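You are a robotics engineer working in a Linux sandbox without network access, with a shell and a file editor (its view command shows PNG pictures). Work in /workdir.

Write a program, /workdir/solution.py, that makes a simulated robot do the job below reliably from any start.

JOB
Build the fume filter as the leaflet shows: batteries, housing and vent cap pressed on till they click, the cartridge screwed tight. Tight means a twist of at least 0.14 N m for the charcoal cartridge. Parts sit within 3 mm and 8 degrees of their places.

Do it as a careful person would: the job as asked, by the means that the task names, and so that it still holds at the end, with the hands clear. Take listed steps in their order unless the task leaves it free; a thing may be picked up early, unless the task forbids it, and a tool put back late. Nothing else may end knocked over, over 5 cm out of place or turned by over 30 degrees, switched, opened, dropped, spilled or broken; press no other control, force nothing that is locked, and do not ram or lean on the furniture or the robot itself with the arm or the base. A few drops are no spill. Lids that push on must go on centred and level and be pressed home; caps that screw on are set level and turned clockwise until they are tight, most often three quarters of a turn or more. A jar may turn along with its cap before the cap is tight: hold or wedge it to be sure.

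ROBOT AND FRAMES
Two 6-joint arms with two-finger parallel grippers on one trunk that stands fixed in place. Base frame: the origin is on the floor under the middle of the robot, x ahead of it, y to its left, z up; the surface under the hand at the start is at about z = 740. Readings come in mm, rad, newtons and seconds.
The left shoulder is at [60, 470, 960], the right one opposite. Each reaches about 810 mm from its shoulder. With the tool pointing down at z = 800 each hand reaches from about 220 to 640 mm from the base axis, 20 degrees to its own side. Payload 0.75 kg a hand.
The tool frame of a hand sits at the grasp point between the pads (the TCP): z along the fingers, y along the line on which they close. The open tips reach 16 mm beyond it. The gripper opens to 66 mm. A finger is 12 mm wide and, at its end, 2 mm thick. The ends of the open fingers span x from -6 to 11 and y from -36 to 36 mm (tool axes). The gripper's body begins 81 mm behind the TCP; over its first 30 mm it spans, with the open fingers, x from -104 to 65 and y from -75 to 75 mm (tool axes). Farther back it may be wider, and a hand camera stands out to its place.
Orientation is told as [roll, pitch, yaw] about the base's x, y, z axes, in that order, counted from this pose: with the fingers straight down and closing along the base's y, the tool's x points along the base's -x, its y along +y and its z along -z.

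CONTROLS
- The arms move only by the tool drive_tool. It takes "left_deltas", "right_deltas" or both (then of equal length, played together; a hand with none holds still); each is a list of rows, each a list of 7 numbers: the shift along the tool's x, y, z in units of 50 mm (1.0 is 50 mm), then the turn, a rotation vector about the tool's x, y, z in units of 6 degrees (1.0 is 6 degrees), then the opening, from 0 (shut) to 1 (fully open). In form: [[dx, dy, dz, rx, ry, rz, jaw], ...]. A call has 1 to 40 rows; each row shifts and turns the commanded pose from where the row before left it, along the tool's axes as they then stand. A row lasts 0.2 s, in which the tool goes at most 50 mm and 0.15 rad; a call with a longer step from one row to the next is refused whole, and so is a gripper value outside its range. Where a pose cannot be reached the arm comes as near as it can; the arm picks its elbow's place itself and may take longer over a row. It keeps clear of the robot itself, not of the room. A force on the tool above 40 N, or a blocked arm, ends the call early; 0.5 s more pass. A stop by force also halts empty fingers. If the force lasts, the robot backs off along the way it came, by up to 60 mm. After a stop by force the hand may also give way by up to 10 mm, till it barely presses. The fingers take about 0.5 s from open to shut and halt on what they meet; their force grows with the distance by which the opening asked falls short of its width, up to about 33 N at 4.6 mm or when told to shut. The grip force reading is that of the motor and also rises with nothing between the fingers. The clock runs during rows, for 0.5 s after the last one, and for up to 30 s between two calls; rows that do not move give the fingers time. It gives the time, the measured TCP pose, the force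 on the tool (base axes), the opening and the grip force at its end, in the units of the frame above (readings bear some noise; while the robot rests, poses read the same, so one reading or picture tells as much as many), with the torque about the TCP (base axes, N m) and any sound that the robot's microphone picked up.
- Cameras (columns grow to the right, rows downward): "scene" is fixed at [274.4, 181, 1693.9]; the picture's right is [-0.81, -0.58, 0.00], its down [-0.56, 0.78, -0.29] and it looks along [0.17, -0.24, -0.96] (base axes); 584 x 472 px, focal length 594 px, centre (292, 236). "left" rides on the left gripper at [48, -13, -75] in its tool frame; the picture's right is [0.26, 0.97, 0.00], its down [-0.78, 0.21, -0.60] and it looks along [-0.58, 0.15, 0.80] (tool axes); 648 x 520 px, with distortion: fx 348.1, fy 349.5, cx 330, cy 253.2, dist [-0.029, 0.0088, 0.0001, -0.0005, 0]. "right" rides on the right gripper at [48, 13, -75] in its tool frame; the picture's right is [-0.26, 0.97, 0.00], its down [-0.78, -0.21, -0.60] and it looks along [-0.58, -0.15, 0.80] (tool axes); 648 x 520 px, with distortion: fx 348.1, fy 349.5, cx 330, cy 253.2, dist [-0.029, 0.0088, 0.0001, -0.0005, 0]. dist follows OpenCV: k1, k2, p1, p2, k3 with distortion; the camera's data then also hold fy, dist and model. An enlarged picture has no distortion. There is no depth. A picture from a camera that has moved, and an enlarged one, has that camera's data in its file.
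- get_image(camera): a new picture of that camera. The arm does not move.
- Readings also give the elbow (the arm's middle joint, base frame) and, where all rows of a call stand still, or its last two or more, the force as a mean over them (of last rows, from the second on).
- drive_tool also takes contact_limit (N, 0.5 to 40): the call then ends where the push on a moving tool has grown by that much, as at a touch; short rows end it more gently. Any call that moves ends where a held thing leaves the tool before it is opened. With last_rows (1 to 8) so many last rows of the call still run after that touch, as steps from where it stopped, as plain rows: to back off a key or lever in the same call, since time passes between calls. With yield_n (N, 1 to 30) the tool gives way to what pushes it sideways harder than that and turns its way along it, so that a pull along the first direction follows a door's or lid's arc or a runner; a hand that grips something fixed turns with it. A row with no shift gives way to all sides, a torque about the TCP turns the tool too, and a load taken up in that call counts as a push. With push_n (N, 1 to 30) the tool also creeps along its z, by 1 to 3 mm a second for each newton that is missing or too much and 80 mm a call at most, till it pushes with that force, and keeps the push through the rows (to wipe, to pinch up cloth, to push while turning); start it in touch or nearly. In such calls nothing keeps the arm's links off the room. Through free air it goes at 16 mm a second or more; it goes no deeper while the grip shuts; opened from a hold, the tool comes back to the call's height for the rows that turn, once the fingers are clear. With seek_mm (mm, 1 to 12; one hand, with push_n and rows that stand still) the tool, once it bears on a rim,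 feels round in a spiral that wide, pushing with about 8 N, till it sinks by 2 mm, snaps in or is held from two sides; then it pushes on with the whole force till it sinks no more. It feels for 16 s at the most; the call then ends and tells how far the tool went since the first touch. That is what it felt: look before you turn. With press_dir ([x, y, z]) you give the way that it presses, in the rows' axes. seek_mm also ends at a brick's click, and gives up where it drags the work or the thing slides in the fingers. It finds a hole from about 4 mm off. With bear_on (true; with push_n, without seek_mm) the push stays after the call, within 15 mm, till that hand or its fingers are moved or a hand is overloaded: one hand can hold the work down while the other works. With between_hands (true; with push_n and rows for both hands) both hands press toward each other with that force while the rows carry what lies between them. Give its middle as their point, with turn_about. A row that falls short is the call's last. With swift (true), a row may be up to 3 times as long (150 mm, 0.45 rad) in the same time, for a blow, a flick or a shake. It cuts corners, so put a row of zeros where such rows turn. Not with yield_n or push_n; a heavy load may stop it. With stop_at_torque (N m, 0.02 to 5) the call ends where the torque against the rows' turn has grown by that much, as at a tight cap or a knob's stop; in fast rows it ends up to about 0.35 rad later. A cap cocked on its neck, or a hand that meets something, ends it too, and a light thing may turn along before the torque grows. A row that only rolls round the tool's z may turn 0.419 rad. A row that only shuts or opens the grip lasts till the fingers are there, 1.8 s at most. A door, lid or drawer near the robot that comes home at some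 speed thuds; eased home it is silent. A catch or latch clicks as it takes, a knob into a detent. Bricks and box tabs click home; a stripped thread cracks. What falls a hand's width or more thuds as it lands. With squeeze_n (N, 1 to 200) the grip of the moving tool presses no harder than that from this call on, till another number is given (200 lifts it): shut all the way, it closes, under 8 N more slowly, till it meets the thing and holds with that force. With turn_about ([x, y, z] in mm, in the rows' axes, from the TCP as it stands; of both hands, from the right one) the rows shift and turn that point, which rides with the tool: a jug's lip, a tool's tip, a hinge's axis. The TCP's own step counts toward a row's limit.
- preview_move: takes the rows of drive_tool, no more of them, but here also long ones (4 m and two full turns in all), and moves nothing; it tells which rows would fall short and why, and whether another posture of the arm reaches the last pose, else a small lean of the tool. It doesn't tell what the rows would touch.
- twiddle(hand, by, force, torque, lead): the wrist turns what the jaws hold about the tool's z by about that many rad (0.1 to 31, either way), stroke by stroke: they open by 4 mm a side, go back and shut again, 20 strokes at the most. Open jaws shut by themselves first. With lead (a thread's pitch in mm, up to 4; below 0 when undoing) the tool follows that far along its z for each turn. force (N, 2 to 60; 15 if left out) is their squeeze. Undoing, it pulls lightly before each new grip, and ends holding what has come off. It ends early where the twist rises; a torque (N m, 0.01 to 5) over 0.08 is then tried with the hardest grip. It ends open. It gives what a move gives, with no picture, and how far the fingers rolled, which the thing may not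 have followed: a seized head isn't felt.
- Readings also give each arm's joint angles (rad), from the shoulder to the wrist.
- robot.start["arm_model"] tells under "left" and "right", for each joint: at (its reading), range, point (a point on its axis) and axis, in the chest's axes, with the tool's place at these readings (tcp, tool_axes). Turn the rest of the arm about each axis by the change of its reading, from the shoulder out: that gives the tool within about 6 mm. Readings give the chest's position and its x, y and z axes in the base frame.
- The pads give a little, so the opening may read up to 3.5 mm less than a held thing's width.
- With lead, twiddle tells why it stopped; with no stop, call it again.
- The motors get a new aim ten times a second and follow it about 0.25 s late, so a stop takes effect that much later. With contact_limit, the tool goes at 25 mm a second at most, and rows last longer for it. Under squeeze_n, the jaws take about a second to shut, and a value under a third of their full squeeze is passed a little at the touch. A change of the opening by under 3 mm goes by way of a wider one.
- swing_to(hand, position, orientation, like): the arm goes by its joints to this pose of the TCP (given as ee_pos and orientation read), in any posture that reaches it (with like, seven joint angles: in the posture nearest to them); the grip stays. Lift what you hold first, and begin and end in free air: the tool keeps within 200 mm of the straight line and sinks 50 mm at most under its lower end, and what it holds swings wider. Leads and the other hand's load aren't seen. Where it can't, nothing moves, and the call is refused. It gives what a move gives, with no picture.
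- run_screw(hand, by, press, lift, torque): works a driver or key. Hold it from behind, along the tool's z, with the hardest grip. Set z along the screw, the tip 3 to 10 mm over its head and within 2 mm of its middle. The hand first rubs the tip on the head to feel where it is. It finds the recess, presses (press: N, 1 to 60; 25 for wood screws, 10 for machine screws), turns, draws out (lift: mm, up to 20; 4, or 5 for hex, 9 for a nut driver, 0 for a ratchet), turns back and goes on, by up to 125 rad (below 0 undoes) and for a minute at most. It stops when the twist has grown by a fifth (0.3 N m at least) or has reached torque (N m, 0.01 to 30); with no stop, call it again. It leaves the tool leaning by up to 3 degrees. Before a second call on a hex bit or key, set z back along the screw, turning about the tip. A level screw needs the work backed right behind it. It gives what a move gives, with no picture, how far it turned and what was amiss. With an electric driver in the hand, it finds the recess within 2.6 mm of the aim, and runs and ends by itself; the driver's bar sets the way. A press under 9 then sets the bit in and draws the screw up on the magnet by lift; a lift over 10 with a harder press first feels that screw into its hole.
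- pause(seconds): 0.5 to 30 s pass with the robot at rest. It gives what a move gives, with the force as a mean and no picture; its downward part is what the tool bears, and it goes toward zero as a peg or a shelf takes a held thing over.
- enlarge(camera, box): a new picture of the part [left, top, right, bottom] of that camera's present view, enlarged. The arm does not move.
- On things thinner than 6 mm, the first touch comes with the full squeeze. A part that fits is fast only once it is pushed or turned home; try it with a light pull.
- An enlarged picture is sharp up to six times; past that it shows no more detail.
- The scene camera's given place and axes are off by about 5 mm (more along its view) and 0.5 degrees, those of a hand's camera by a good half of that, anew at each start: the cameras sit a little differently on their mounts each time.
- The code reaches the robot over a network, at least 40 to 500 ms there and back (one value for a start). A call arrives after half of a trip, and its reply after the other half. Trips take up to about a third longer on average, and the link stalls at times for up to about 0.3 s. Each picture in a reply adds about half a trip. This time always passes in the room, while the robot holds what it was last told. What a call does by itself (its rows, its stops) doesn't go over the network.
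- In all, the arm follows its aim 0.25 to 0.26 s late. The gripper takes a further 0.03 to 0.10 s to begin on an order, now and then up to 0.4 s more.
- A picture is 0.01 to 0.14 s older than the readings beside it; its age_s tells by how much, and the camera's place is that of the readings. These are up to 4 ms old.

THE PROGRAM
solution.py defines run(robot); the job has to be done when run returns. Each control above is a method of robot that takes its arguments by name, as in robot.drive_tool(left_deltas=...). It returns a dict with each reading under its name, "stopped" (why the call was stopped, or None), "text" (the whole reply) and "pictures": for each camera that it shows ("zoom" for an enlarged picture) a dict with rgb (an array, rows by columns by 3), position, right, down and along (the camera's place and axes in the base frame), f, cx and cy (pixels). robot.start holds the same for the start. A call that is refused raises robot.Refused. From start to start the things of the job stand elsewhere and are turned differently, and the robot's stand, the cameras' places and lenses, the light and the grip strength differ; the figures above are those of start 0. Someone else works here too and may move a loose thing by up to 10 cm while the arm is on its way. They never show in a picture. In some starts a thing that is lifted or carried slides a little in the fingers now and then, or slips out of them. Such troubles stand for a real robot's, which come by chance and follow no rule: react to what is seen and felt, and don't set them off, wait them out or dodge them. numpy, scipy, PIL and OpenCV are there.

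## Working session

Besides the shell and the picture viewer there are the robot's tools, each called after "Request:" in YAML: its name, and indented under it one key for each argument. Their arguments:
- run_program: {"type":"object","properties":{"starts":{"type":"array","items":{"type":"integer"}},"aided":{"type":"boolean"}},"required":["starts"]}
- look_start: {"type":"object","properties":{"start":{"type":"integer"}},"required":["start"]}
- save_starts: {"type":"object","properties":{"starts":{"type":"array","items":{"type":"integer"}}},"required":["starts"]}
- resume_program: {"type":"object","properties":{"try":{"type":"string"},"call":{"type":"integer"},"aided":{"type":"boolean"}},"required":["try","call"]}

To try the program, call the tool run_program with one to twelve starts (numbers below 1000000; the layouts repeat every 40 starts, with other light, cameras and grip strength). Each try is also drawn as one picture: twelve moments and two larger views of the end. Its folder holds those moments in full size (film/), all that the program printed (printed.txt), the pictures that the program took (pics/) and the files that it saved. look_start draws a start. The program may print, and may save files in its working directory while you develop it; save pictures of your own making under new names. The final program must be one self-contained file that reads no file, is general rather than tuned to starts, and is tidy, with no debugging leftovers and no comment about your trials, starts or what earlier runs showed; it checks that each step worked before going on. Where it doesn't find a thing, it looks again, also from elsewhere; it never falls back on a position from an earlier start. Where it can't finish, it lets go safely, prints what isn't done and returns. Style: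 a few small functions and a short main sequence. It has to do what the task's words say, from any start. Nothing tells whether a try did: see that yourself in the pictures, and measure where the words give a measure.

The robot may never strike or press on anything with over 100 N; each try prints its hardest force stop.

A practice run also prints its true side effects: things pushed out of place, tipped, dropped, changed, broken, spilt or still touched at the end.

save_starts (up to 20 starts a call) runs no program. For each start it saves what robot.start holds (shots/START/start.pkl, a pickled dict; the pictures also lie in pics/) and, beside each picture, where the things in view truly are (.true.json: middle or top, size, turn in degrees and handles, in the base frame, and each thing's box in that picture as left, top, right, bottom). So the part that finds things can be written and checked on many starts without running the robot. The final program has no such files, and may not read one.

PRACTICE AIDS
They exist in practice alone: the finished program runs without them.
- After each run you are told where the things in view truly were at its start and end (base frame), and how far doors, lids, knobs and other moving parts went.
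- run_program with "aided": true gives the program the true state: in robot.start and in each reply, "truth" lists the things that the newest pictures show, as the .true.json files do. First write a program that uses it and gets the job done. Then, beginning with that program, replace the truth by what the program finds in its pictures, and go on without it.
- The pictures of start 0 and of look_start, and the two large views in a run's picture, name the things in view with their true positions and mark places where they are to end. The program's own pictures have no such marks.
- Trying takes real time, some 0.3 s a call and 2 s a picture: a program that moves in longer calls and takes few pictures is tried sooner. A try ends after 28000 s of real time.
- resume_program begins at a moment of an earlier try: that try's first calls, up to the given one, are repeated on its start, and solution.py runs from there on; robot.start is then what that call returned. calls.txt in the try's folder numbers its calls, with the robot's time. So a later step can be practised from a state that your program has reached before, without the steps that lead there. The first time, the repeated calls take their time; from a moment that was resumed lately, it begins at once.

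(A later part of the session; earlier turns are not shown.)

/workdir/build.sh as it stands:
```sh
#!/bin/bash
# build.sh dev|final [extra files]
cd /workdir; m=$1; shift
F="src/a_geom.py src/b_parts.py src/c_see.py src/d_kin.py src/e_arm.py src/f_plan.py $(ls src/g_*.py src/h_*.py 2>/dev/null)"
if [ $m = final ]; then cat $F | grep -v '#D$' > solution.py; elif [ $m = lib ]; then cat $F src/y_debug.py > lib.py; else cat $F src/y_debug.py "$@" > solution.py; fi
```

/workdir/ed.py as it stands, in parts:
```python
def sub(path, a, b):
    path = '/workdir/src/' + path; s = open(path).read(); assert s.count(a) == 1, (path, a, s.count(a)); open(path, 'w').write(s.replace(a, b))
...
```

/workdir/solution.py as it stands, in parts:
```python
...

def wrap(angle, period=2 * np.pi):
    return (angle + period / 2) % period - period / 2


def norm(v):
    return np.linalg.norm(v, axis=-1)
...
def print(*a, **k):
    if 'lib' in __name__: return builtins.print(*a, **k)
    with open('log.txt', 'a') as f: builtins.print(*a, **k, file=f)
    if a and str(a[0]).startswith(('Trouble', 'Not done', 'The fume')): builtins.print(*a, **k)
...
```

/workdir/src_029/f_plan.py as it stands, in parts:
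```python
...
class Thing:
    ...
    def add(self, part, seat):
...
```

```bash
cd /workdir && cat src/h_job.py
```

```text
# ---------------------------------------------------------------- what the hand's camera tells

# How far a thing may lie from where it is expected, in mm and rad.
UNSEEN = (12, 12, 12, 0.05, 0.05, 0.1)   # at first sight
PERCHED = (12, 12, 15, 0.2, 0.2, 0.2)    # at first sight, on the assembly
ROUGH = (12, 12, 5, 0.025, 0.025, 0.05)  # with the arm's slack known
CLOSE = (2, 2, 2, 0.01, 0.01, 0.015)     # from one look to the next
SPUN = (3, 3, 2, 0.01, 0.01, 0.2)        # when it may have turned along with the cartridge


def sight(arm, view, thing, blockers, spread):
    """Find a thing on the table near where the map has it, and correct the map and the arm's slack by it."""
    guess, wide, perched = inv(view.pose) @ thing.pose, spread in (UNSEEN, ROUGH), thing.pose[2, 3] > TABLE + 1
    spread = PERCHED if perched and wide else spread
    T, score = search(view, thing.pieces, guess, spread, blockers, *((90, 0.9) if wide else (24, 0.62)))
    if thing.name == "vent cap" and thing.posture == UPRIGHT:
        T, score = best_fit(view, thing.pieces, [T @ spin(deg(a)) for a in (0, -7.5, 7.5)], guess, spread[:5] + (1,), blockers)
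    DEBUG_draw(view, [(thing.pieces, T, blockers)], "see " + thing.name)  #D
    if score < (0.47 if wide else 0.25):
        raise Trouble(f"the {thing.name} is not where it was")
    seen = view.pose @ T
    if perched:
        print("      perched", thing.name, "%.2f" % score, show(seen))  #D
        thing.pose = seen
        return
    turned = thing.radius < 50 or spread == SPUN or abs(yaw_of(inv(thing.pose) @ seen)) > deg(15)  # else the map's turn is the surer
    before = thing.pose  #D
    yaw = yaw_of(seen if turned else thing.pose)
    place = arm.tool[:2, 3] - (spin(yaw) @ inv(T) @ inv(arm.mount))[:2, 3]
    thing.pose = flat(*(place + 0.6 * wide * (thing.pose[:2, 3] - place)), yaw)
    arm.fix(thing.pose @ inv(T) @ inv(arm.mount))
    print("      sight", thing.name, "%.2f" % score, "moved", show(inv(before) @ thing.pose), "slack", show(pose(*arm.slack)))  #D


def in_hand(arm, view):
    """See where the held part now sits between the fingers. It can slide along the pads and turn about the line they close on."""
    thing, pads = arm.load.thing, inv(arm.hold) @ shift(z=PADS)
    axes = np.array([twist(pads @ untwist(v) @ inv(pads)) for v in np.eye(6) * 1e-3]).T * 1e3
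    own = np.diag([0, 0, 0, 0, 0, 0.01 * (thing.kind.sides == ROUND)])
    tight, wide = (axes @ np.diag(np.square([mm, across, mm, 0.006, rad, 0.006])) @ axes.T + own
                   for mm, across, rad in ((0.7, 0.3, 0.015), (6, 1.2, 0.2)))
    guess, blockers = inv(arm.mount) @ arm.hold, [arm.fingers()]
    T, score = refine(view, thing.pieces, guess, guess, tight, blockers, (4, 3, 2, 2))
    if score < 0.92:
        other = search(view, thing.pieces, guess, wide, blockers, 40, 0.62)
        T, score = other if other[1] > np.clip(0.72, score + 0.1, score + 0.2) else (T, score)
    DEBUG_draw(view, [(thing.pieces, T, blockers)], "held " + thing.name)  #D
    print("      held", thing.name, "%.2f" % score, "change", show(inv(guess) @ T), "width", arm.width)  #D
    if score < 0.3 or arm.width < 15:
        raise Trouble(f"the {thing.name} is not in the hand")
    arm.hold = arm.mount @ T


def lie(arm, part, base, seat):
    """How the part that was mounted last lies to its seat."""
    view = arm.view()
    sight(arm, view, base, [arm.fingers(), (part.pieces, inv(view.pose) @ base.pose @ seat, 4.0)], SPUN)
    camera = inv(arm.tool @ arm.mount)
    guess, blockers = camera @ base.pose @ seat, [arm.fingers(), (base.pieces[:-len(part.pieces)], camera @ base.pose, -0.5)]
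    starts = [guess @ shift(z=z) for z in (0, 3, 6)]
    starts += [slid for start in starts for slid in slide(view, part.pieces, start, 24, blockers)]
    T, score = best_fit(view, part.pieces, starts, guess, [2, 2, 4, 0.04, 0.04, 0.04], blockers, reaches=(6, 4, 3, 2))
    DEBUG_draw(view, [(part.pieces, T, blockers)], "lie " + part.name)  #D
    print("      lie", part.name, "%.2f" % score, show(inv(guess) @ T))  #D
    if score < 0.3:
        raise Trouble(f"the {part.name} is not on its seat")
    return inv(guess) @ T


def within(error, millimetres, degrees):
    return norm(error[:2, 3]) < millimetres and norm(turn_of(error)) < deg(degrees)


def seated(part, error, millimetres, degrees):
    return error[2, 3] < part.kind.inside and within(error, millimetres, degrees)


# ---------------------------------------------------------------- taking and placing

SEARCH = ((0, 0), (0, 0), (-1.3, 0), (1.3, 0), (0, -1.3), (0, 1.3))  # where a seat is tried for, in turn
LIGHT_GRIP = 7  # N: too light to pull the housing off by the cartridge


def bulk(arm):
    """Points on the hand and on what it holds, in the tool's frame."""
    return np.vstack([hand_points(OPEN), *([apply(arm.hold, arm.load.thing.hull)] if arm.load else [])])


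def carry(arm, goal, things):
    """Lift the hand over what stands along its way, go to above the goal, and come down to it."""
    points = bulk(arm)
    if norm(goal[:2, 3] - arm.tool[:2, 3]) < 25 and norm(turn_of(inv(goal) @ arm.tool)) < 0.2:
        return arm.move(goal)
    way = [arm.chain.tool(q) for q in arm.arc(goal)]
    trace, hang = np.array([T[:2, 3] for T in way]), max(T[2, 3] - apply(T, points)[:, 2].min() for T in [*way, arm.tool, goal])
    top = max([TABLE] + [thing.pose[2, 3] + thing.top for thing in things if norm(trace - thing.pose[:2, 3]).min() < thing.radius + 100])
    start, end = (shift(z=max(top + 25 + hang - T[2, 3], 0)) @ T for T in (arm.tool, goal))
    if norm(start[:3, 3] - arm.tool[:3, 3]) > 1:
        arm.move(start, 20)
    arm.travel(arm.arc(end))
    if norm(end[:3, 3] - goal[:3, 3]) > 1:
        arm.move(goal, 20)


def reach(grasp, others):
    """Bring the open fingers around a thing, or down on its ledge. Returns the thing's pose in the tool's frame."""
    arm, thing, grip = grasp.arm, grasp.thing, grasp.grip
    turned, over = inv(thing.pose) @ grasp.start, thing.top - grip.tips + 7

    def goal(rise):
        return shift(z=rise) @ thing.pose @ turned @ inv(grasp.hold)

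    arm.jaw = opening_for(grip)
    carry(arm, goal(over) @ shift(z=-30), [thing, *others])
    sight(arm, arm.view(), thing, [arm.fingers()], UNSEEN)
    for rise in (over, 6 * grip.ledge):
        for _ in range(4):
            arm.move(goal(rise), 8)
            sight(arm, arm.view(), thing, [arm.fingers()], CLOSE)
            error = inv(grasp.hold) @ inv(goal(rise)) @ arm.tool @ grasp.hold
            print("    reach", thing.name, rise, show(error))  #D
            if within(error, 2, 2) and (rise or abs(error[2, 3]) < 2.5):
                break
        if not within(error, 6, 6):
            raise Trouble(f"the hand cannot get at the {thing.name}")
    if grip.ledge:
        arm.follow(arm.line(goal(-2), 3), relax=False)
    return untwist(twist(inv(arm.tool) @ goal(0)) * (1, 0, 1, 0, 1, 0)) @ grasp.hold


def take_hold(grasp, others):
    arm, hold = grasp.arm, reach(grasp, others)
    if grasp.grip.ledge:
        arm.rest()
    arm.grip(0)
    print("    gripped", arm.width, arm.reply[arm.hand + "_grasp_force"])  #D
    if abs(arm.width + 1.2 - grasp.grip.width) > 3:
        raise Trouble(f"the fingers missed the {grasp.thing.name}")
    return hold


def pick(grasp, others):
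    """Take a part from the table."""
    arm = grasp.arm
    arm.hold, arm.load = take_hold(grasp, others), grasp._replace(cost=0)
    arm.move(shift(z=15) @ arm.tool)
    in_hand(arm, arm.view())


def can_level(arm, place, others, base=None):
    """Whether the hand can still bring its part level to a place, the way the part has slid in the fingers."""
    return (tilt_of(inv(arm.load.hold) @ arm.hold) < deg(6)
            or easiest(arm.load._replace(hold=arm.hold), place, others, base, sides=1)[1] is not None)


def let_go(arm):
    arm.rest()
    arm.grip(arm.width + 9)


def withdraw(arm):
    arm.load = None
    arm.move(shift(z=45) @ arm.tool)


def drag(grasp, others):
    """Slide the assembly along the mat; it is too heavy to lift."""
    take_hold(grasp, others)
    grasp.arm.follow(grasp.arm.line(shift(*(grasp.end - grasp.start)[:2, 3]) @ grasp.arm.tool, 6))
    print("    dragged", grasp.arm.reply[grasp.arm.hand + "_contact_force"], grasp.arm.width)  #D
    let_go(grasp.arm)
    withdraw(grasp.arm)


def set_down(arm, spot, others):
    """Stand the held part on the mat."""
    thing = arm.load.thing

    def foot(tool):
        return apply(tool @ arm.hold, thing.hull)[:, 2].min() - TABLE

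    def goal(rise):
        tool = spot @ inv(arm.hold if can_level(arm, spot, others) else arm.load.hold)
        return shift(z=rise - foot(tool)) @ tool

    carry(arm, goal(12), others)
    with contextlib.suppress(Trouble):
        in_hand(arm, arm.view())
    arm.move(goal(7))
    arm.follow(arm.line(goal(-4), 4), relax=False)
    stands = arm.tool @ arm.hold
    print("    set down", show(inv(spot) @ stands), arm.reply[arm.hand + "_contact_force"])  #D
    if foot(arm.tool) > 13:
        raise Trouble(f"something lies where the {thing.name} was to stand")
    thing.pose = flat(*stands[:2, 3], yaw_of(stands))
    let_go(arm)
    withdraw(arm)


def relocate(grasp, others):
    """Take a part to another spot on the mat, turning it a quarter toward upright if that is the plan."""
    arm = grasp.arm
    pick(grasp, others)
    if grasp.rights:
        posture, step = grasp.thing.turned_back()
        grasp.thing.lay(posture)
        arm.hold, arm.load = arm.hold @ step, arm.load._replace(hold=grasp.hold @ step)
    set_down(arm, grasp.end, others)


def look(arm, base, spread=CLOSE):
    """Take one picture of the held part and, unless it hides that, of the assembly."""
    view, thing = arm.view(), arm.load.thing
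    in_hand(arm, view)
    if spread != CLOSE or not thing.kind.hides:
        sight(arm, view, base, [arm.fingers(), (thing.pieces, inv(arm.mount) @ arm.hold, 1.0)], spread)


def rehearse(grasp, base, seat, others):
    """Look at a seat with the empty hand, from where it will hold the part. Returns the assembly's pose and the arm's slack there."""
    arm = grasp.arm
    arm.jaw = OPEN
    for rise, spread in ((45, UNSEEN), (4, CLOSE), (4, CLOSE)):
        carry(arm, shift(z=grasp.thing.kind.entry + rise) @ base.pose @ seat @ inv(grasp.hold), [base, *others])
        sight(arm, arm.view(), base, [arm.fingers()], spread)
    return base.pose, arm.slack


def vantage(arm, goal, base, others):
    """The pose near a goal from which the camera learns most about the assembly, past the fingers and the held part."""
    blockers = [arm.fingers(), (arm.load.thing.pieces, inv(arm.mount) @ arm.hold, 6.0)]
    points = np.vstack([bulk(arm), apply(arm.hold, arm.load.thing.rim - (0, 0, 5))])

    def worth(tool):
        q, T = arm.joints(tool), inv(tool @ arm.mount) @ base.pose
        room = min([25] + [other.gap(apply(tool, points)) for other in others])
        outline = Outline(arm.lens, base.pieces, T, blockers, 8.0)
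        if room < 20 or q[2] < 0.55 or np.minimum(q - LOW, HIGH - q).min() < 0.05 or len(outline.points) < 12:
            return -np.inf
        J = leverage(arm.lens, outline, T)[arm.lens.shows(outline.pixels, 30)] * ROUGH
        return np.linalg.slogdet(J.T @ J / 16 + np.eye(6))[1] - norm(tool[:3, 3] - goal[:3, 3]) / 25

    heading = spin(yaw_of(goal @ pose(axes=DOWN)))
    offsets = itertools.product((50, 30, 10), (0, 25, -25, -50), (0, -30, 30, -55, 55, -80, 80))
    return max((shift(*apply(heading, (x, y, z))) @ goal for z, x, y in offsets), key=worth)


def over_seat(arm, base, seat, others, rise):
    """The tool's pose that has the held part level, so far above its seat."""
    if not can_level(arm, base.pose @ seat, others, base):
        raise Trouble(f"the {arm.load.thing.name} has slid too far in the fingers")
    return shift(z=rise) @ base.pose @ seat @ inv(arm.hold)


def bring_over(arm, base, seat, others, rehearsed):
    """Carry the held part to above its seat, with a look at the assembly on the way."""
    rise = max(base.top - seat[2, 3], arm.load.thing.kind.entry) + 8
    base.pose, arm.slack = rehearsed or (base.pose, arm.slack)
    carry(arm, vantage(arm, over_seat(arm, base, seat, others, rise), base, others), [base, *others])
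    expected = inv(arm.tool) @ base.pose
    look(arm, base, ROUGH)
    print("    check" if rehearsed else "    seen", show(inv(expected) @ inv(arm.tool) @ base.pose))  #D
    if rehearsed and within(inv(expected) @ inv(arm.tool) @ base.pose, 4, 2.2):
        base.pose, arm.slack = rehearsed
    carry(arm, over_seat(arm, base, seat, others, rise), others)


def line_up(arm, base, seat, others):
    """Bring the held part to just above its seat."""
    for _ in range(7):
        arm.move(over_seat(arm, base, seat, others, arm.load.thing.kind.entry + 4), 8)
        look(arm, base)
        error = inv(base.pose @ seat) @ arm.tool @ arm.hold
        print("    line_up", show(error))  #D
        if within(error, 0.8, 1.2):
            break
    if not within(error, 4, 4):
        raise Trouble(f"the {arm.load.thing.name} cannot be lined up with its seat")


def holds_fast(arm, pull):
    """Try to lift the held part by so many mm, which the soft joints make a light pull. Returns whether it stayed."""
    height = arm.read[2, 3]
    arm.follow(arm.line(shift(z=pull) @ arm.tool))
    print("    PULL", arm.read[2, 3] - height, arm.reply[arm.hand + "_contact_force"])  #D
    return arm.read[2, 3] < height + 0.45 * pull


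def insert(arm, base, seat, others):
    """Lower the held part into its seat and, if it is one to be pressed, press it till it clicks. Returns whether it latched."""
    snaps, thing, kind = arm.snaps, arm.load.thing, arm.load.thing.kind
    for offset in SEARCH:
        line_up(arm, base, seat @ shift(*offset), others)
        if thing.name == "cartridge":
            arm.grip(0, LIGHT_GRIP)
        arm.follow(arm.line(over_seat(arm, base, seat @ shift(*offset), others, kind.sinks), 2.5), relax=False)
        if arm.snaps > snaps:
            return True
        look(arm, base)
        error = inv(base.pose @ seat) @ arm.tool @ arm.hold
        print("    DOWN", thing.name, show(error), arm.reply[arm.hand + "_contact_force"])  #D
        if not kind.press and seated(thing, error, 2.5, 4):
            return False
        pressed = kind.press and seated(thing, error, 4, 3)
        if pressed and arm.press(kind.press) or holds_fast(arm, kind.entry + 8) and pressed:
            return True
        print("    MISSED")  #D
    raise Trouble(f"the {thing.name} does not go in")


# ---------------------------------------------------------------- screwing the cartridge on

def wind(arm, q, angle):
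    """Command the wrist to turn on clockwise from the angles q, which follow. Returns the twist that it then feels."""
    start = q.copy()
    q[5] += angle * arm.chain.sense
    if not arm.command([(start + q) / 2, q, q]):
        raise Trouble("the cartridge could not be turned")
    print(" %.2f" % -np.dot(arm.reply[arm.hand + "_wrist_torque"], arm.read[:3, 2]), end="")  #D
    return -np.dot(arm.reply[arm.hand + "_wrist_torque"], arm.read[:3, 2])


def stroke(arm):
    """Turn the cartridge as far as the wrist goes, bearing down against the joints' friction. Returns whether it ran home."""
    arm.grip(0, LIGHT_GRIP)
    arm.rest()
    q, stiff = arm.pushing(8), 0
    while q[5] * arm.chain.sense < WRIST - 0.8 and stiff < 3:
        stiff = stiff + 1 if wind(arm, q, 0.05 if stiff else 0.3) > TIGHT else 0
    print("  stroke", arm.reply[arm.hand + "_contact_force"], arm.width)  #D
    arm.rest()
    return stiff == 3


def tighten(arm):
    """Give it a last firm twist, pushing down so that the chassis stays. Returns whether the twist was well over tight."""
    arm.grip(0, 18)
    arm.follow(arm.line(shift(z=-2) @ arm.tool, 2), relax=False)
    q, twists = arm.pushing(6), [0.0, 0.0]
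    while len(twists) < 12 and twists[-2] < 2.5 * TIGHT:
        twists = sorted(twists + [wind(arm, q, 0.05)])
    print("  TIGHTEN", ["%.2f" % t for t in twists[-2:]], arm.reply[arm.hand + "_contact_force"], arm.width)  #D
    return twists[-2] > 1.7 * TIGHT


def new_stroke(arm, part, base, seat):
    """Open the hand, turn the wrist back and centre the fingers on the cartridge again."""
    hold = next(holds(part.kind.grips))[2]

    def centred(error):
        place = base.pose @ seat @ shift(*error[:3, 3])
        return place @ spin(yaw_of(inv(place) @ arm.tool @ hold)) @ inv(hold)

    arm.grip(OPEN)
    q = arm.joints(centred(lie(arm, part, base, seat)))
    arm.travel([np.r_[q[:5], a] for a in np.linspace(arm.chain.joints(arm.read)[5], -WRIST * arm.chain.sense, 40)])
    for _ in range(3):
        goal = centred(lie(arm, part, base, seat))
        print("    centre", show(inv(goal) @ arm.tool))  #D
        if within(inv(goal) @ arm.tool, 1.2, 1.5):
            break
        arm.move(goal)


def screw(bench, arm):
    """Screw down the cartridge that the hand is around, till it is tight or the housing's latch is heard to let go."""
    part, seat = Thing("cartridge"), KINDS["cartridge"].seats[0]
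    for _ in range(7):
        if stroke(arm) and not bench.unlatched() and lie(arm, part, bench.base, seat)[2, 3] < 3:
            bench.untight = not tighten(arm)
        if bench.unlatched() or not bench.untight:
            arm.grip(OPEN)
            return withdraw(arm)
        new_stroke(arm, part, bench.base, seat)
    raise Trouble("the cartridge does not tighten")
```

```bash
cd /workdir && cat src/h_main.py src/y_debug.py; cat sum.sh log.sh ed.py; cat x4.py
```

```text
# ---------------------------------------------------------------- the job

def scene_chart(bench):
    corners = bench.scene.project(apply(inv(bench.scene.pose), list(itertools.product(*BENCH, (TABLE, TABLE + 60)))))
    box = [int(v) for v in np.clip([corners.min(0), corners.max(0)], 0, bench.scene.size - 1).ravel()]
    return Chart(View(bench.robot.enlarge(camera="scene", box=box)["pictures"]["zoom"]))


def park(bench):
    for arm in bench.arms:
        if norm(arm.tool[:3, 3] - arm.home[:3, 3]) > 40:
            carry(arm, arm.home, bench.others())
        if arm.astray:
            arm.restate_aim()


def survey(bench):
    """Find everything anew with the arms out of the way: by the scene camera, and what it misses by the hands' cameras."""
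    park(bench)
    chart = scene_chart(bench)
    bench.mat, missing = chart.mat, chart.locate([bench.base, *bench.loose], (), bench.fallen)
    for arm in bench.arms:
        if missing:
            arm.jaw = OPEN
            carry(arm, pose((300, -90 * arm.chain.sense, 1060), DOWN), [])
            missing = Chart(arm.view()).locate(missing, bench.others(*missing), bench.fallen)
            park(bench)
    bench.fallen |= {thing.name for thing in missing}
    if missing:
        raise Trouble("not found: " + ", ".join(thing.name for thing in missing))


def put_away(bench, arm):
    """Stand the part that a hand holds on a free spot of the mat, away from where the hand has been."""
    thing = arm.load.thing
    arm.move(shift(z=20) @ arm.tool)
    if scene_chart(bench).locate([bench.base]):
        Chart(arm.view()).locate([bench.base])
    grasp = to_better_place(bench, thing, [arm.load], [Thing("cartridge", flat(*arm.tool[:2, 3], 0))])
    set_down(arm, grasp.end if grasp.arm else arm.load.start, bench.others(thing))


def free_hands(bench):
    """After a mishap, put away what a hand still has between its fingers, and open them."""
    for arm in bench.arms:
        for _ in range(2):
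            if arm.load:
                arm.grip(0)
            if arm.load and arm.width > 15:
                tries(bench, lambda bench: put_away(bench, arm))
        if arm.jaw == 0:
            let_go(arm)
            withdraw(arm)
        arm.load = None


def come_down(bench, grips):
    """Bring a hand down on the assembly with one of these grips. Returns the grasp."""
    grasp = cheapest(grasps_at(bench, bench.base, grips))
    if not grasp.arm:
        raise Trouble("the assembly is out of reach")
    reach(grasp, bench.loose)
    return grasp


def mount(bench, grasp):
    """Take a part, put it in its seat and fasten it."""
    arm, part, base = grasp.arm, grasp.thing, bench.base
    seat, others = inv(base.pose) @ grasp.end, bench.others(part, base)
    rehearsed = part.kind.hides and rehearse(grasp, base, seat, [part, *others])
    pick(grasp, [base, *others])
    bring_over(arm, base, seat, others, rehearsed)
    clicked = insert(arm, base, seat, others)
    built, screwed = base.plus(part, seat), part.name == "cartridge"
    if not screwed:
        let_go(arm)
        if not clicked and not seated(part, lie(arm, part, built, seat), 3, 8):
            raise Trouble(f"the {part.name} does not stay in its seat")
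    arm.load, bench.base, bench.untight = None, built, screwed
    bench.steps.pop(0)
    bench.loose.remove(part)
    bench.cap_loose = part.name == "vent cap" and not clicked
    if part.kind.press:
        bench.relatched()
    if screwed:
        screw(bench, arm)
    else:
        withdraw(arm)


def press_home(bench, grips):
    """Press with the fingertips till a latch snaps. If none does, twice, the part has to be all the way down already."""
    snaps = bench.snaps()
    for _ in range(2):
        grasp = come_down(bench, grips)
        if bench.snaps() == snaps:
            grasp.arm.press(21)
        height = (grasp.arm.tool @ grasp.hold)[2, 3]
        print("  TIPS", bench.snaps() > snaps, "%.1f" % (height - TABLE))  #D
        withdraw(grasp.arm)
        if bench.snaps() > snaps:
            return
    if height > TABLE + 1.5:
        raise Trouble("a latch does not take")


def advance(bench):
    """Make the next move."""
    if bench.unlatched():
        press_home(bench, ON_HOUSING)
        bench.relatched()
        bench.cap_loose = not bench.steps  # it may have been the cap that let go
    elif bench.cap_loose:
        press_home(bench, ON_CAP)  # its click in a firm grip would jolt the housing off
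        bench.cap_loose = False
    elif bench.untight and not bench.too_far_to_screw():
        screw(bench, come_down(bench, ON_CARTRIDGE).arm)
    else:
        grasp = next_grasp(bench)
        print("PLAN", grasp.thing.name, desc(grasp), grasp.mounts, bench.robot.n)  #D
        others = bench.others(grasp.thing)
        if grasp.thing is bench.base:
            drag(grasp, others)
        elif grasp.mounts:
            mount(bench, grasp)
        else:
            relocate(grasp, others)


def tries(bench, *steps):
    """Take these steps in turn. Returns whether all went well."""
    try:
        for step in steps:
            step(bench)
    except (Trouble, bench.robot.Refused) as trouble:
        print("Trouble:", trouble)
        bench.troubles += 1
        bench.fallen |= {arm.load.thing.name for arm in bench.arms if arm.load}
        return False
    return True


def run(robot):
    robot = Counted(robot)  #D
    bench = Bench(robot)
    for _ in range(60):
        ready = tries(bench, free_hands, survey)
        if not bench.undone() or bench.troubles > 12:
            break
        if ready:
            checkpoint(bench)  #D
            tries(bench, advance)
    tries(bench, free_hands, park)
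    print("Not done: " + "; ".join(bench.undone()) if bench.undone() else "The fume filter is built.")


import pickle, time
np.set_printoptions(precision=1, suppress=True, linewidth=200)
KNOWN = ("clock", "left_", "right_", "chest", "left joints", "right joints", "stops so far")
LOG = []
import builtins, os
def print(*a, **k):
    if 'lib' in __name__: return builtins.print(*a, **k)
    with open('log.txt', 'a') as f: builtins.print(*a, **k, file=f)
    if a and str(a[0]).startswith(('Trouble', 'Not done', 'The fume')): builtins.print(*a, **k)
def DEBUG_reply(arm):
    extra = [l for l in arm.reply["text"].split("\n") if not l.startswith(KNOWN)]
    if extra and arm.reply["clock"] > 0: print("      >>", arm.reply["clock"], arm.hand, extra)
def DEBUG_draw(view, items, name):
    im = view.rgb.astype("u1")
    for pieces, T, blockers in items:
        o = Outline(view, pieces, T, blockers)
        if len(o.points) == 0: continue
        off, q = match(view, o, 2)
        for p, f, w in zip(o.pixels, off, q):
            cv2.circle(im, tuple(int(x) for x in np.rint(p)), 1, (0, 255, 255) if w > 0 and abs(f) < 1.3 else (255, 0, 0), -1)
    LOG.append(name)
    print("  #%d" % len(LOG), end="")
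    pickle.dump((dict(rgb=cv2.imencode(".jpg", view.rgb.astype("u1"), [1, 98])[1], focal=view.focal, centre=view.centre, bend=view.bend, pose=view.pose),
                 [([(p.points, p.tint, p.solid) for p in pieces], T, [([(p.points, p.tint, p.solid) for p in b], U, m) for b, U, m in bl]) for pieces, T, bl in items]), open("e%03d.pkl" % len(LOG), "wb"))
    cv2.imwrite("d%03d_%s.jpg" % (len(LOG), name.replace(" ", "_")), im[..., ::-1])
def show(T):
    v = twist(T); return "[%.1f %.1f %.1f | %.1f %.1f %.1f]" % (*v[:3], *np.degrees(v[3:]))
def desc(g):
    if g.arm is None: return 'NONE'
    lean=np.degrees(np.arcsin(g.hold[0,2]));q=[g.arm.joints(T@inv(g.hold))[2] for T in (g.start,g.end)]
    return '%.1f%s%d/%d(%.1f,%.1f)'%(g.cost,g.arm.hand[0].upper(),round(-lean),g.grip.width,*q)+' RIGHTS' * g.rights + ('' if g.mounts else '[%d,%d>%d,%d]'%(*g.start[:2,3],*g.end[:2,3]))
NAMES={'filter chassis':'chassis','filter fan':'fan','battery pack':'battery','filter housing':'housing','charcoal cartridge':'cartridge','dust filter':'dust filter','vent cap':'vent cap'}
class Counted:
    def __init__(s, robot, n=0): s.r, s.n, s.start, s.Refused = robot, n, robot.start, robot.Refused
    def __getattr__(s, k):
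        f = getattr(s.r, k)
        def g(**kw):
            s.n += 1; r = f(**kw)
            if r.get('truth'): s.truth = r['truth']
            if k == 'enlarge':
                s.tell(); cv2.imwrite('z%03d.jpg' % s.n, r['pictures']['zoom']['rgb'][..., ::-1])
            return r
        return g
    truth = ()
    def tell(s):
        T = [t for t in s.truth if t['name'] in NAMES]
        if T: print('TRUTH', s.n, *['%s %d,%d,%d y%d%s;' % (NAMES[t['name']][:4], *t['centre'][:2], t['foot_top_z'][0] - 740, t['yaw'], ' TILT%d' % t['tilt'] if t['tilt'] else '') for t in T])
def checkpoint(bench):
    robot = bench.robot
    try: checkpoint_(bench)
    except Exception as e: print('checkpoint failed', e)
    for o in (bench, *bench.arms): o.robot = robot
def checkpoint_(bench):
    robot = bench.robot
    for o in (bench, *bench.arms): o.robot = None
    class P(pickle.Pickler):
        def persistent_id(s, o): return o.__name__ if isinstance(o, type) and o.__name__ in ('Bench','Arm','Chain','Thing','Piece','View','Grip','Kind','Grasp','Slack','Posture') else None
    with open('c%04d.pkl' % robot.n, 'wb') as f:
        d = copy.copy(bench); d.arms = [copy.copy(a) for a in bench.arms]
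        for a in d.arms: a.reply = {k: v for k, v in a.reply.items() if k != 'pictures'}; a.lens = small(a.lens)
        d.scene = small(d.scene); P(f).dump(d)
    for o in (bench, *bench.arms): o.robot = robot
def small(v):
    v = copy.copy(v); v.rgb = v.smooth = None; return v
def restore(robot, run, n):
    class U(pickle.Unpickler):
        def persistent_load(s, k): return globals()[k]
    bench = U(open('/workdir/runs/%s/c%04d.pkl' % (run, n), 'rb')).load(); robot = Counted(robot, n)
    for o in (bench, *bench.arms): o.robot = robot
    return bench
def afresh(robot, start, n, done):
    """A bench for a resumed try without a checkpoint, with parked arms and `done` parts mounted."""
    st = dict(robot.pause(seconds=0.5)); st['arm_model'] = pickle.load(open('/workdir/shots/%d/start.pkl' % start, 'rb'))['arm_model']
    st['pictures'] = {c: robot.get_image(camera=c)['pictures'][c] for c in ('scene', 'left', 'right')}
    robot = Counted(robot, n + 4); robot.start = st; bench = Bench(robot)
    for a in bench.arms:
        r = robot.swing_to(hand=a.hand, position=st[a.hand + '_ee_pos'], orientation=st[a.hand + '_orientation'], like=st[a.hand + '_joint angles']); a.take(r)
    for _ in range(done):
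        name, seat = bench.steps.pop(0); part = bench.loose.pop(0); bench.base = bench.base.plus(part, seat)
    return bench
def truth_gap(robot, name):
    robot.get_image(camera='scene'); T = {t['name']: t for t in robot.truth}
    if name not in T or 'filter chassis' not in T: return 'hidden'
    c, t = T['filter chassis'], T[name]; d = apply(spin(-deg(c['yaw'])), np.subtract(t['centre'], c['centre']))
    return 'true %s yaw %d/%d tilt %d foot %d' % (d, c['yaw'], t['yaw'], t['tilt'], t['foot_top_z'][0] - 740)

def DEBUG_load(path):
    d, items = pickle.load(open(path, "rb")); A = d["pose"]
    v = View(dict(rgb=cv2.imdecode(d["rgb"], 1), f=d["focal"][0], fy=d["focal"][1], cx=d["centre"][0], cy=d["centre"][1], dist=d["bend"], position=A[:3, 3], right=A[:3, 0], down=A[:3, 1], along=A[:3, 2]))
    P, T, bl = items[0]
    return v, [Piece(*p) for p in P], T, [([Piece(*p) for p in b], U, m) for b, U, m in bl]
#!/bin/bash
# sum.sh NNN: compact summary of a batch
for d in /workdir/runs/$1_start*; do r=$(basename $d); echo "== $r calls $(wc -l < $d/calls.txt) plans $(grep -c PLAN $d/log.txt)"
./log.sh $r "${2:-Trouble|Not done|built|>>.*(pop|stopped|reach|thud|crack)|TIGHTEN|MISSED|TIPS|Error}" 130 | sed 's/.*TIGHTEN/TIGHTEN/'; done
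#!/bin/bash
# log.sh run [pattern] [width]: compact log
f=/workdir/runs/$1/log.txt; [ -f $f ] || f=/workdir/runs/$1/printed.txt
grep -E "${2:-PLAN|Trouble|>>|TIGHTEN|MISSED|DOWN|pressed|Error}" $f | sed 's/  */ /g;s/^ //' | cut -c1-${3:-170}
def sub(path, a, b):
    path = '/workdir/src/' + path; s = open(path).read(); assert s.count(a) == 1, (path, a, s.count(a)); open(path, 'w').write(s.replace(a, b))
def swap(path, a, b, new):
    path = '/workdir/src/' + path; s = open(path).read(); i = s.index(a); j = s.index(b, i + 1) if b else len(s); open(path, 'w').write(s[:i] + new + s[j:])
A, B, C, D, E, F, G, J, M, Y = 'a_geom.py b_parts.py c_see.py d_kin.py e_arm.py f_plan.py g_survey.py h_job.py h_main.py y_debug.py'.split()


_run = run
def run(robot):
    global Bench
    b = restore(robot, *FROM); B = Bench; Bench = lambda r: b
    _run(robot)
```

```bash
cd /workdir && python - <<'E'
from ed import *
sub(A,'''def wrap(angle, period=2 * np.pi):
    return (angle + period / 2) % period - period / 2


''','')
E
./build.sh final && python - <<'E'
import ast,re
s=open('/workdir/solution.py').read(); t=ast.parse(s)
names=set()
for n in ast.walk(t):
    if isinstance(n,(ast.FunctionDef,ast.ClassDef)): names.add(n.name)
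for n in t.body:
    if isinstance(n,ast.Assign):
        for x in ast.walk(n):
            if isinstance(x,ast.Name) and isinstance(x.ctx,ast.Store): names.add(x.id)
for n in sorted(names):
    if len(re.findall(r'\b'+n+r'\b',s))<2: print('unused',n)
print(len(s.splitlines()), max(map(len,s.splitlines())))
E
./build.sh dev; rm -rf src_044; cp -r src src_044
```

```text
1509 147
```

Request:
run_program:
  starts: [49,46,50,47,53,54,55,56]
  aided: true

```text
start 49: the program ran to its end; ended at 674 s after 331 calls; force stops 0; side effects: none; picture: runs/044_start49/film.png
truly, at the start (base frame, mm): filter chassis middle [341.0, 7.0, 750.0], turned -2.0 degrees; filter fan middle [492.0, 234.0, 750.0], turned -162.0 degrees; dust filter middle [399.0, 208.0, 750.0], turned -4.0 degrees; battery pack middle [539.0, -87.0, 751.0], turned 111.0 degrees; battery pack middle [461.0, -114.0, 751.0], turned 88.0 degrees; filter housing middle [499.0, 62.0, 760.0], turned 65.0 degrees; charcoal cartridge middle [341.0, -166.0, 768.0], turned 64.0 degrees; vent cap middle [528.0, -245.0, 752.0], turned -54.0 degrees; locating cone middle [338.0, 287.0, 748.0], turned 90.0 degrees; pouring gate middle [430.0, 303.0, 749.0], turned -70.0 degrees; locating cone middle [350.0, 341.0, 748.0], turned 90.0 degrees; locating cone middle [338.0, 395.0, 748.0], turned 90.0 degrees; printed tram middle [438.0, 375.0, 751.0], turned -98.0 degrees; parting bed middle [533.0, 355.0, 751.0], turned -87.0 degrees
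truly, at the end (base frame, mm): filter chassis middle [341.0, 6.0, 750.0], turned -3.0 degrees; filter housing middle [341.0, 6.0, 771.0], turned 177.0 degrees; charcoal cartridge middle [341.0, 6.0, 812.0], turned 89.0 degrees; vent cap middle [341.0, 6.0, 846.0], turned -3.0 degrees; locating cone middle [338.0, 395.0, 748.0], turned 90.0 degrees; locating cone middle [350.0, 341.0, 748.0], turned 90.0 degrees; printed tram middle [438.0, 375.0, 751.0], turned -98.0 degrees; scrap tray middle [496.0, -605.0, 753.0], turned 0.0 degrees; locating cone middle [338.0, 287.0, 748.0], turned 90.0 degrees; pouring gate middle [430.0, 303.0, 749.0], turned -70.0 degrees; parting bed middle [533.0, 355.0, 751.0], turned -87.0 degrees
The fume filter is built.

start 46: the program ran to its end; ended at 660 s after 346 calls; force stops 0; side effects: none; picture: runs/044_start46/film.png
truly, at the start (base frame, mm): filter chassis middle [389.0, 25.0, 750.0], turned 3.0 degrees; filter fan middle [525.0, 80.0, 750.0], turned 37.0 degrees; dust filter middle [374.0, 204.0, 750.0], turned -128.0 degrees; battery pack middle [450.0, -179.0, 751.0], turned 152.0 degrees; battery pack middle [531.0, -21.0, 751.0], turned 67.0 degrees; filter housing middle [549.0, 215.0, 760.0], turned -111.0 degrees; charcoal cartridge middle [339.0, -145.0, 768.0], turned 31.0 degrees; vent cap middle [443.0, -103.0, 752.0], turned -98.0 degrees; locating cone middle [338.0, 337.0, 748.0], turned 90.0 degrees; pouring gate middle [430.0, 353.0, 749.0], turned -70.0 degrees; locating cone middle [350.0, 391.0, 748.0], turned 90.0 degrees; printed tram middle [438.0, 425.0, 751.0], turned -98.0 degrees; locating cone middle [338.0, 445.0, 748.0], turned 90.0 degrees; parting bed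 middle [533.0, 405.0, 751.0], turned -87.0 degrees; filter leaflet middle [757.0, 45.0, 873.0], turned -83.0 degrees
truly, at the end (base frame, mm): filter chassis middle [385.0, 30.0, 750.0], turned 2.0 degrees; filter housing middle [385.0, 30.0, 771.0], turned 2.0 degrees; charcoal cartridge middle [385.0, 30.0, 812.0], turned 29.0 degrees; vent cap middle [385.0, 30.0, 846.0], turned -66.0 degrees; locating cone middle [338.0, 445.0, 748.0], turned 90.0 degrees; locating cone middle [350.0, 391.0, 748.0], turned 90.0 degrees; locating cone middle [338.0, 337.0, 748.0], turned 90.0 degrees; printed tram middle [438.0, 425.0, 751.0], turned -98.0 degrees; pouring gate middle [430.0, 353.0, 749.0], turned -70.0 degrees; scrap tray middle [496.0, -555.0, 753.0], turned 0.0 degrees; parting bed middle [533.0, 405.0, 751.0], turned -87.0 degrees; long mould wall middle [411.0, 805.0, 773.0], turned -90.0 degrees; slotted block middle [388.0, 805.0, 749.0], turned -90.0 degrees; long mould wall middle [457.0, 805.0, 773.0], turned -90.0 degrees
The fume filter is built.

start 50: the program ran to its end; ended at 1097 s after 477 calls; force stops 0; side effects: none; picture: runs/044_start50/film.png
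truly, at the start (base frame, mm): filter chassis middle [511.0, 4.0, 750.0], turned -176.0 degrees; filter fan middle [384.0, 4.0, 750.0], turned -75.0 degrees; dust filter middle [462.0, 146.0, 750.0], turned -171.0 degrees; battery pack middle [626.0, -241.0, 751.0], turned -68.0 degrees; battery pack middle [480.0, -107.0, 751.0], turned 134.0 degrees; filter housing middle [583.0, 199.0, 760.0], turned 42.0 degrees; charcoal cartridge middle [301.0, -51.0, 768.0], turned 81.0 degrees; vent cap middle [559.0, -101.0, 752.0], turned -62.0 degrees; locating cone middle [388.0, 287.0, 748.0], turned 90.0 degrees; locating cone middle [400.0, 341.0, 748.0], turned 90.0 degrees; pouring gate middle [480.0, 303.0, 749.0], turned -70.0 degrees; locating cone middle [388.0, 395.0, 748.0], turned 90.0 degrees; parting bed middle [583.0, 355.0, 751.0], turned -87.0 degrees
truly, at the end (base frame, mm): filter chassis middle [436.0, 63.0, 750.0], turned -176.0 degrees; filter housing middle [436.0, 63.0, 771.0], turned 4.0 degrees; charcoal cartridge middle [436.0, 63.0, 812.0], turned 114.0 degrees; vent cap middle [436.0, 63.0, 846.0], turned -41.0 degrees; scrap tray middle [546.0, -605.0, 753.0], turned 0.0 degrees; thumb nut middle [486.0, -815.0, 794.0], turned -90.0 degrees
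Trouble: the battery is not where it was
The fume filter is built.

start 47: the program ran to its end; ended at 721 s after 392 calls; force stops 0; side effects: none; picture: runs/044_start47/film.png
truly, at the start (base frame, mm): filter chassis middle [430.0, -38.0, 750.0], turned 106.0 degrees; filter fan middle [443.0, -212.0, 750.0], turned 40.0 degrees; dust filter middle [463.0, 168.0, 750.0], turned -141.0 degrees; battery pack middle [537.0, -207.0, 751.0], turned 29.0 degrees; battery pack middle [319.0, -96.0, 751.0], turned -125.0 degrees; filter housing middle [583.0, 105.0, 760.0], turned 41.0 degrees; charcoal cartridge middle [551.0, -13.0, 768.0], turned 31.0 degrees; vent cap middle [564.0, -123.0, 752.0], turned 21.0 degrees; locating cone middle [388.0, 237.0, 748.0], turned 90.0 degrees; locating cone middle [400.0, 291.0, 748.0], turned 90.0 degrees; pouring gate middle [480.0, 253.0, 749.0], turned -70.0 degrees; locating cone middle [388.0, 345.0, 748.0], turned 90.0 degrees; printed tram middle [488.0, 325.0, 751.0], turned -98.0 degrees; parting bed middle [583.0, 305.0, 751.0], turned -87.0 degrees
truly, at the end (base frame, mm): filter chassis middle [403.0, -68.0, 750.0], turned 106.0 degrees; dust filter middle [403.0, -68.0, 843.0], turned -124.0 degrees; filter housing middle [403.0, -68.0, 771.0], turned 106.0 degrees; charcoal cartridge middle [403.0, -68.0, 812.0], turned 74.0 degrees; vent cap middle [403.0, -68.0, 846.0], turned 61.0 degrees; locating cone middle [388.0, 345.0, 748.0], turned 90.0 degrees; locating cone middle [400.0, 291.0, 748.0], turned 90.0 degrees; scrap tray middle [546.0, -655.0, 753.0], turned 0.0 degrees; printed tram middle [488.0, 325.0, 751.0], turned -98.0 degrees; locating cone middle [388.0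, 237.0, 748.0], turned 90.0 degrees
Trouble: the dust filter is not where it was
The fume filter is built.

start 53: the program ran to its end; ended at 608 s after 354 calls; force stops 0; side effects: none; picture: runs/044_start53/film.png
truly, at the start (base frame, mm): filter chassis middle [330.0, -1.0, 750.0], turned 129.0 degrees; filter fan middle [458.0, 105.0, 750.0], turned 88.0 degrees; dust filter middle [297.0, 144.0, 750.0], turned -94.0 degrees; battery pack middle [453.0, -65.0, 751.0], turned -62.0 degrees; battery pack middle [556.0, -146.0, 751.0], turned -134.0 degrees; filter housing middle [565.0, -17.0, 760.0], turned 97.0 degrees; charcoal cartridge middle [443.0, -139.0, 768.0], turned 168.0 degrees; vent cap middle [299.0, -158.0, 752.0], turned 63.0 degrees; locating cone middle [338.0, 287.0, 748.0], turned 90.0 degrees; locating cone middle [350.0, 341.0, 748.0], turned 90.0 degrees; pouring gate middle [430.0, 303.0, 749.0], turned -70.0 degrees; locating cone middle [338.0, 395.0, 748.0], turned 90.0 degrees
truly, at the end (base frame, mm): filter chassis middle [330.0, -1.0, 750.0], turned 129.0 degrees; dust filter middle [330.0, -1.0, 843.0], turned -81.0 degrees; filter housing middle [330.0, -1.0, 771.0], turned 129.0 degrees; charcoal cartridge middle [330.0, -1.0, 812.0], turned 151.0 degrees; vent cap middle [330.0, -1.0, 846.0], turned 84.0 degrees; locating cone middle [338.0, 395.0, 748.0], turned 90.0 degrees; locating cone middle [350.0, 341.0, 748.0], turned 90.0 degrees; printed tram middle [438.0, 375.0, 751.0], turned -98.0 degrees; locating cone middle [338.0, 287.0, 748.0], turned 90.0 degrees; pouring gate middle [430.0, 303.0, 749.0], turned -70.0 degrees; scrap tray middle [496.0, -605.0, 753.0], turned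 0.0 degrees; parting bed middle [533.0, 355.0, 751.0], turned -87.0 degrees
Trouble: the fan is not where it was
The fume filter is built.

start 54: the program ran to its end; ended at 664 s after 372 calls; force stops 0; side effects: none; picture: runs/044_start54/film.png
truly, at the start (base frame, mm): filter chassis middle [382.0, 24.0, 750.0], turned -177.0 degrees; filter fan middle [541.0, -62.0, 750.0], turned -71.0 degrees; dust filter middle [370.0, 118.0, 750.0], turned -10.0 degrees; battery pack middle [412.0, -78.0, 751.0], turned 23.0 degrees; battery pack middle [286.0, -201.0, 751.0], turned 60.0 degrees; filter housing middle [477.0, 174.0, 760.0], turned 73.0 degrees; charcoal cartridge middle [516.0, -161.0, 768.0], turned -149.0 degrees; vent cap middle [370.0, -154.0, 752.0], turned 121.0 degrees; locating cone middle [338.0, 287.0, 748.0], turned 90.0 degrees; pouring gate middle [430.0, 303.0, 749.0], turned -70.0 degrees; locating cone middle [350.0, 341.0, 748.0], turned 90.0 degrees; printed tram middle [438.0, 375.0, 751.0], turned -98.0 degrees; locating cone middle [338.0, 395.0, 748.0], turned 90.0 degrees; parting bed middle [533.0, 355.0, 751.0], turned -87.0 degrees; filter leaflet middle [753.0, -30.0, 873.0], turned -86.0 degrees
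truly, at the end (base frame, mm): filter chassis middle [382.0, 26.0, 750.0], turned -178.0 degrees; filter housing middle [382.0, 26.0, 771.0], turned -178.0 degrees; charcoal cartridge middle [382.0, 26.0, 812.0], turned -99.0 degrees; vent cap middle [382.0, 26.0, 846.0], turned 116.0 degrees; locating cone middle [338.0, 395.0, 748.0], turned 90.0 degrees; locating cone middle [350.0, 341.0, 748.0], turned 90.0 degrees; printed tram middle [438.0, 375.0, 751.0], turned -98.0 degrees; locating cone middle [338.0, 287.0, 748.0], turned 90.0 degrees; pouring gate middle [430.0, 303.0, 749.0], turned -70.0 degrees; scrap tray middle [496.0, -605.0, 753.0], turned 0.0 degrees; parting bed middle [533.0, 355.0, 751.0], turned -87.0 degrees; thumb nut middle [436.0, -815.0, 794.0], turned -90.0 degrees
Trouble: the right arm fell short: stopped in row 5 (right hand): the held thing left the tool; the commanded pose is now the measured one
The fume filter is built.

start 55: the program ran to its end; ended at 892 s after 488 calls; force stops 0; side effects: none; picture: runs/044_start55/film.png
truly, at the start (base frame, mm): filter chassis middle [488.0, 9.0, 750.0], turned -11.0 degrees; filter fan middle [378.0, 202.0, 750.0], turned 72.0 degrees; dust filter middle [360.0, 119.0, 750.0], turned 96.0 degrees; battery pack middle [294.0, 18.0, 751.0], turned -110.0 degrees; battery pack middle [350.0, -66.0, 751.0], turned 118.0 degrees; filter housing middle [504.0, 230.0, 760.0], turned 40.0 degrees; charcoal cartridge middle [526.0, -139.0, 768.0], turned -71.0 degrees; vent cap middle [509.0, 107.0, 752.0], turned -114.0 degrees; locating cone middle [338.0, 387.0, 748.0], turned 90.0 degrees; pouring gate middle [430.0, 403.0, 749.0], turned -70.0 degrees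; locating cone middle [350.0, 441.0, 748.0], turned 90.0 degrees; printed tram middle [438.0, 475.0, 751.0], turned -98.0 degrees; locating cone middle [338.0, 495.0, 748.0], turned 90.0 degrees
truly, at the end (base frame, mm): filter chassis middle [398.0, -70.0, 750.0], turned -12.0 degrees; filter housing middle [398.0, -70.0, 771.0], turned -12.0 degrees; charcoal cartridge middle [398.0, -70.0, 812.0], turned -121.0 degrees; vent cap middle [398.0, -70.0, 846.0], turned -148.0 degrees; locating cone middle [338.0, 495.0, 748.0], turned 90.0 degrees; locating cone middle [350.0, 441.0, 748.0], turned 90.0 degrees; locating cone middle [338.0, 387.0, 748.0], turned 90.0 degrees; printed tram middle [438.0, 475.0, 751.0], turned -98.0 degrees; pouring gate middle [430.0, 403.0, 749.0], turned -70.0 degrees; scrap tray middle [496.0, -505.0, 753.0], turned 0.0 degrees; parting bed middle [533.0, 455.0, 751.0], turned -87.0 degrees; vat wall middle [436.0, -805.0, 780.0], turned -90.0 degrees; seal frame middle [436.0, -805.0, 762.0], turned -90.0 degrees; new film middle [436.0, -805.0, 753.0], turned -90.0 degrees; vat foot middle [436.0, -805.0, 765.0], turned -90.0 degrees
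Trouble: the right arm fell short: stopped in row 5 (right hand): the held thing left the tool; the commanded pose is now the measured one
The fume filter is built.

start 56: the program ran to its end; ended at 629 s after 369 calls; force stops 0; side effects: none; picture: runs/044_start56/film.png
truly, at the start (base frame, mm): filter chassis middle [519.0, 30.0, 750.0], turned 162.0 degrees; filter fan middle [281.0, 134.0, 750.0], turned -135.0 degrees; dust filter middle [455.0, 128.0, 750.0], turned -47.0 degrees; battery pack middle [285.0, -6.0, 751.0], turned -57.0 degrees; battery pack middle [385.0, 117.0, 751.0], turned -145.0 degrees; filter housing middle [532.0, 213.0, 760.0], turned -85.0 degrees; charcoal cartridge middle [269.0, -80.0, 768.0], turned 149.0 degrees; vent cap middle [428.0, -68.0, 752.0], turned 0.0 degrees; locating cone middle [338.0, 387.0, 748.0], turned 90.0 degrees; pouring gate middle [430.0, 403.0, 749.0], turned -70.0 degrees; locating cone middle [350.0, 441.0, 748.0], turned 90.0 degrees; printed tram middle [438.0, 475.0, 751.0], turned -98.0 degrees; locating cone middle [338.0, 495.0, 748.0], turned 90.0 degrees; parting bed middle [533.0, 455.0, 751.0], turned -87.0 degrees
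truly, at the end (base frame, mm): filter chassis middle [404.0, 64.0, 750.0], turned 162.0 degrees; filter housing middle [404.0, 64.0, 771.0], turned -18.0 degrees; charcoal cartridge middle [404.0, 64.0, 812.0], turned 153.0 degrees; vent cap middle [404.0, 64.0, 846.0], turned -17.0 degrees; locating cone middle [338.0, 495.0, 748.0], turned 90.0 degrees; locating cone middle [350.0, 441.0, 748.0], turned 90.0 degrees; locating cone middle [338.0, 387.0, 748.0], turned 90.0 degrees; printed tram middle [438.0, 475.0, 751.0], turned -98.0 degrees; pouring gate middle [430.0, 403.0, 749.0], turned -70.0 degrees; scrap tray middle [496.0, -505.0, 753.0], turned 0.0 degrees; parting bed middle [533.0, 455.0, 751.0], turned -87.0 degrees; thumb nut middle [436.0, -715.0, 794.0], turned -90.0 degrees; vat wall middle [436.0, -805.0, 780.0], turned -90.0 degrees; seal frame middle [436.0, -805.0, 762.0], turned -90.0 degrees; new film middle [436.0, -805.0, 753.0], turned -90.0 degrees; vat foot middle [436.0, -805.0, 765.0], turned -90.0 degrees
The fume filter is built.
```

```bash
cd /workdir && ./sum.sh 044
```

```text
== 044_start46 calls 346 plans 8
MISSED
TIGHTEN ['0.61', '0.72'] [-0.2, -0.1, 8.9] 48.5
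TIPS True -1.1
The fume filter is built.
== 044_start47 calls 392 plans 11
TIGHTEN ['0.37', '0.49'] [2.8, 4.4, 9.5] 48.2
#107Trouble: the dust filter is not where it was
TIPS True -1.4
The fume filter is built.
== 044_start49 calls 331 plans 8
TIGHTEN ['0.54', '0.63'] [-0.1, -0.8, 8.9] 48.9
TIPS True -1.4
The fume filter is built.
== 044_start50 calls 477 plans 13
#41Trouble: the battery is not where it was
MISSED
MISSED
TIGHTEN ['0.60', '0.68'] [3.2, -3.6, 10.3] 49.0
TIPS True -1.8
The fume filter is built.
== 044_start53 calls 354 plans 9
#1Trouble: the fan is not where it was
TIGHTEN ['0.45', '0.57'] [2.4, 4.4, 11.7] 48.3
>> 476.9 right ["right hand out of reach, approached as far as the arm can: row 1 (row 1: the arm can't take that pose from this p
TIPS True -1.5
The fume filter is built.
== 044_start54 calls 372 plans 9
>> 74.0 right ['stopped in row 5 (right hand): the held thing left the tool; the commanded pose is now the measured one']
Trouble: the right arm fell short: stopped in row 5 (right hand): the held thing left the tool; the commanded pose is now the meas
MISSED
TIGHTEN ['0.57', '0.61'] [-1.6, 1.5, 7.6] 48.7
TIPS True -1.6
The fume filter is built.
== 044_start55 calls 488 plans 15
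>> 29.9 right ['stopped in row 5 (right hand): the held thing left the tool; the commanded pose is now the measured one']
Trouble: the right arm fell short: stopped in row 5 (right hand): the held thing left the tool; the commanded pose is now the meas
MISSED
TIGHTEN ['0.52', '0.56'] [3.9, 4.5, 10.5] 49.1
TIPS True -1.4
The fume filter is built.
== 044_start56 calls 369 plans 10
TIGHTEN ['0.58', '0.61'] [2.3, -4.7, 13.0] 48.9
TIPS True -1.3
The fume filter is built.
```

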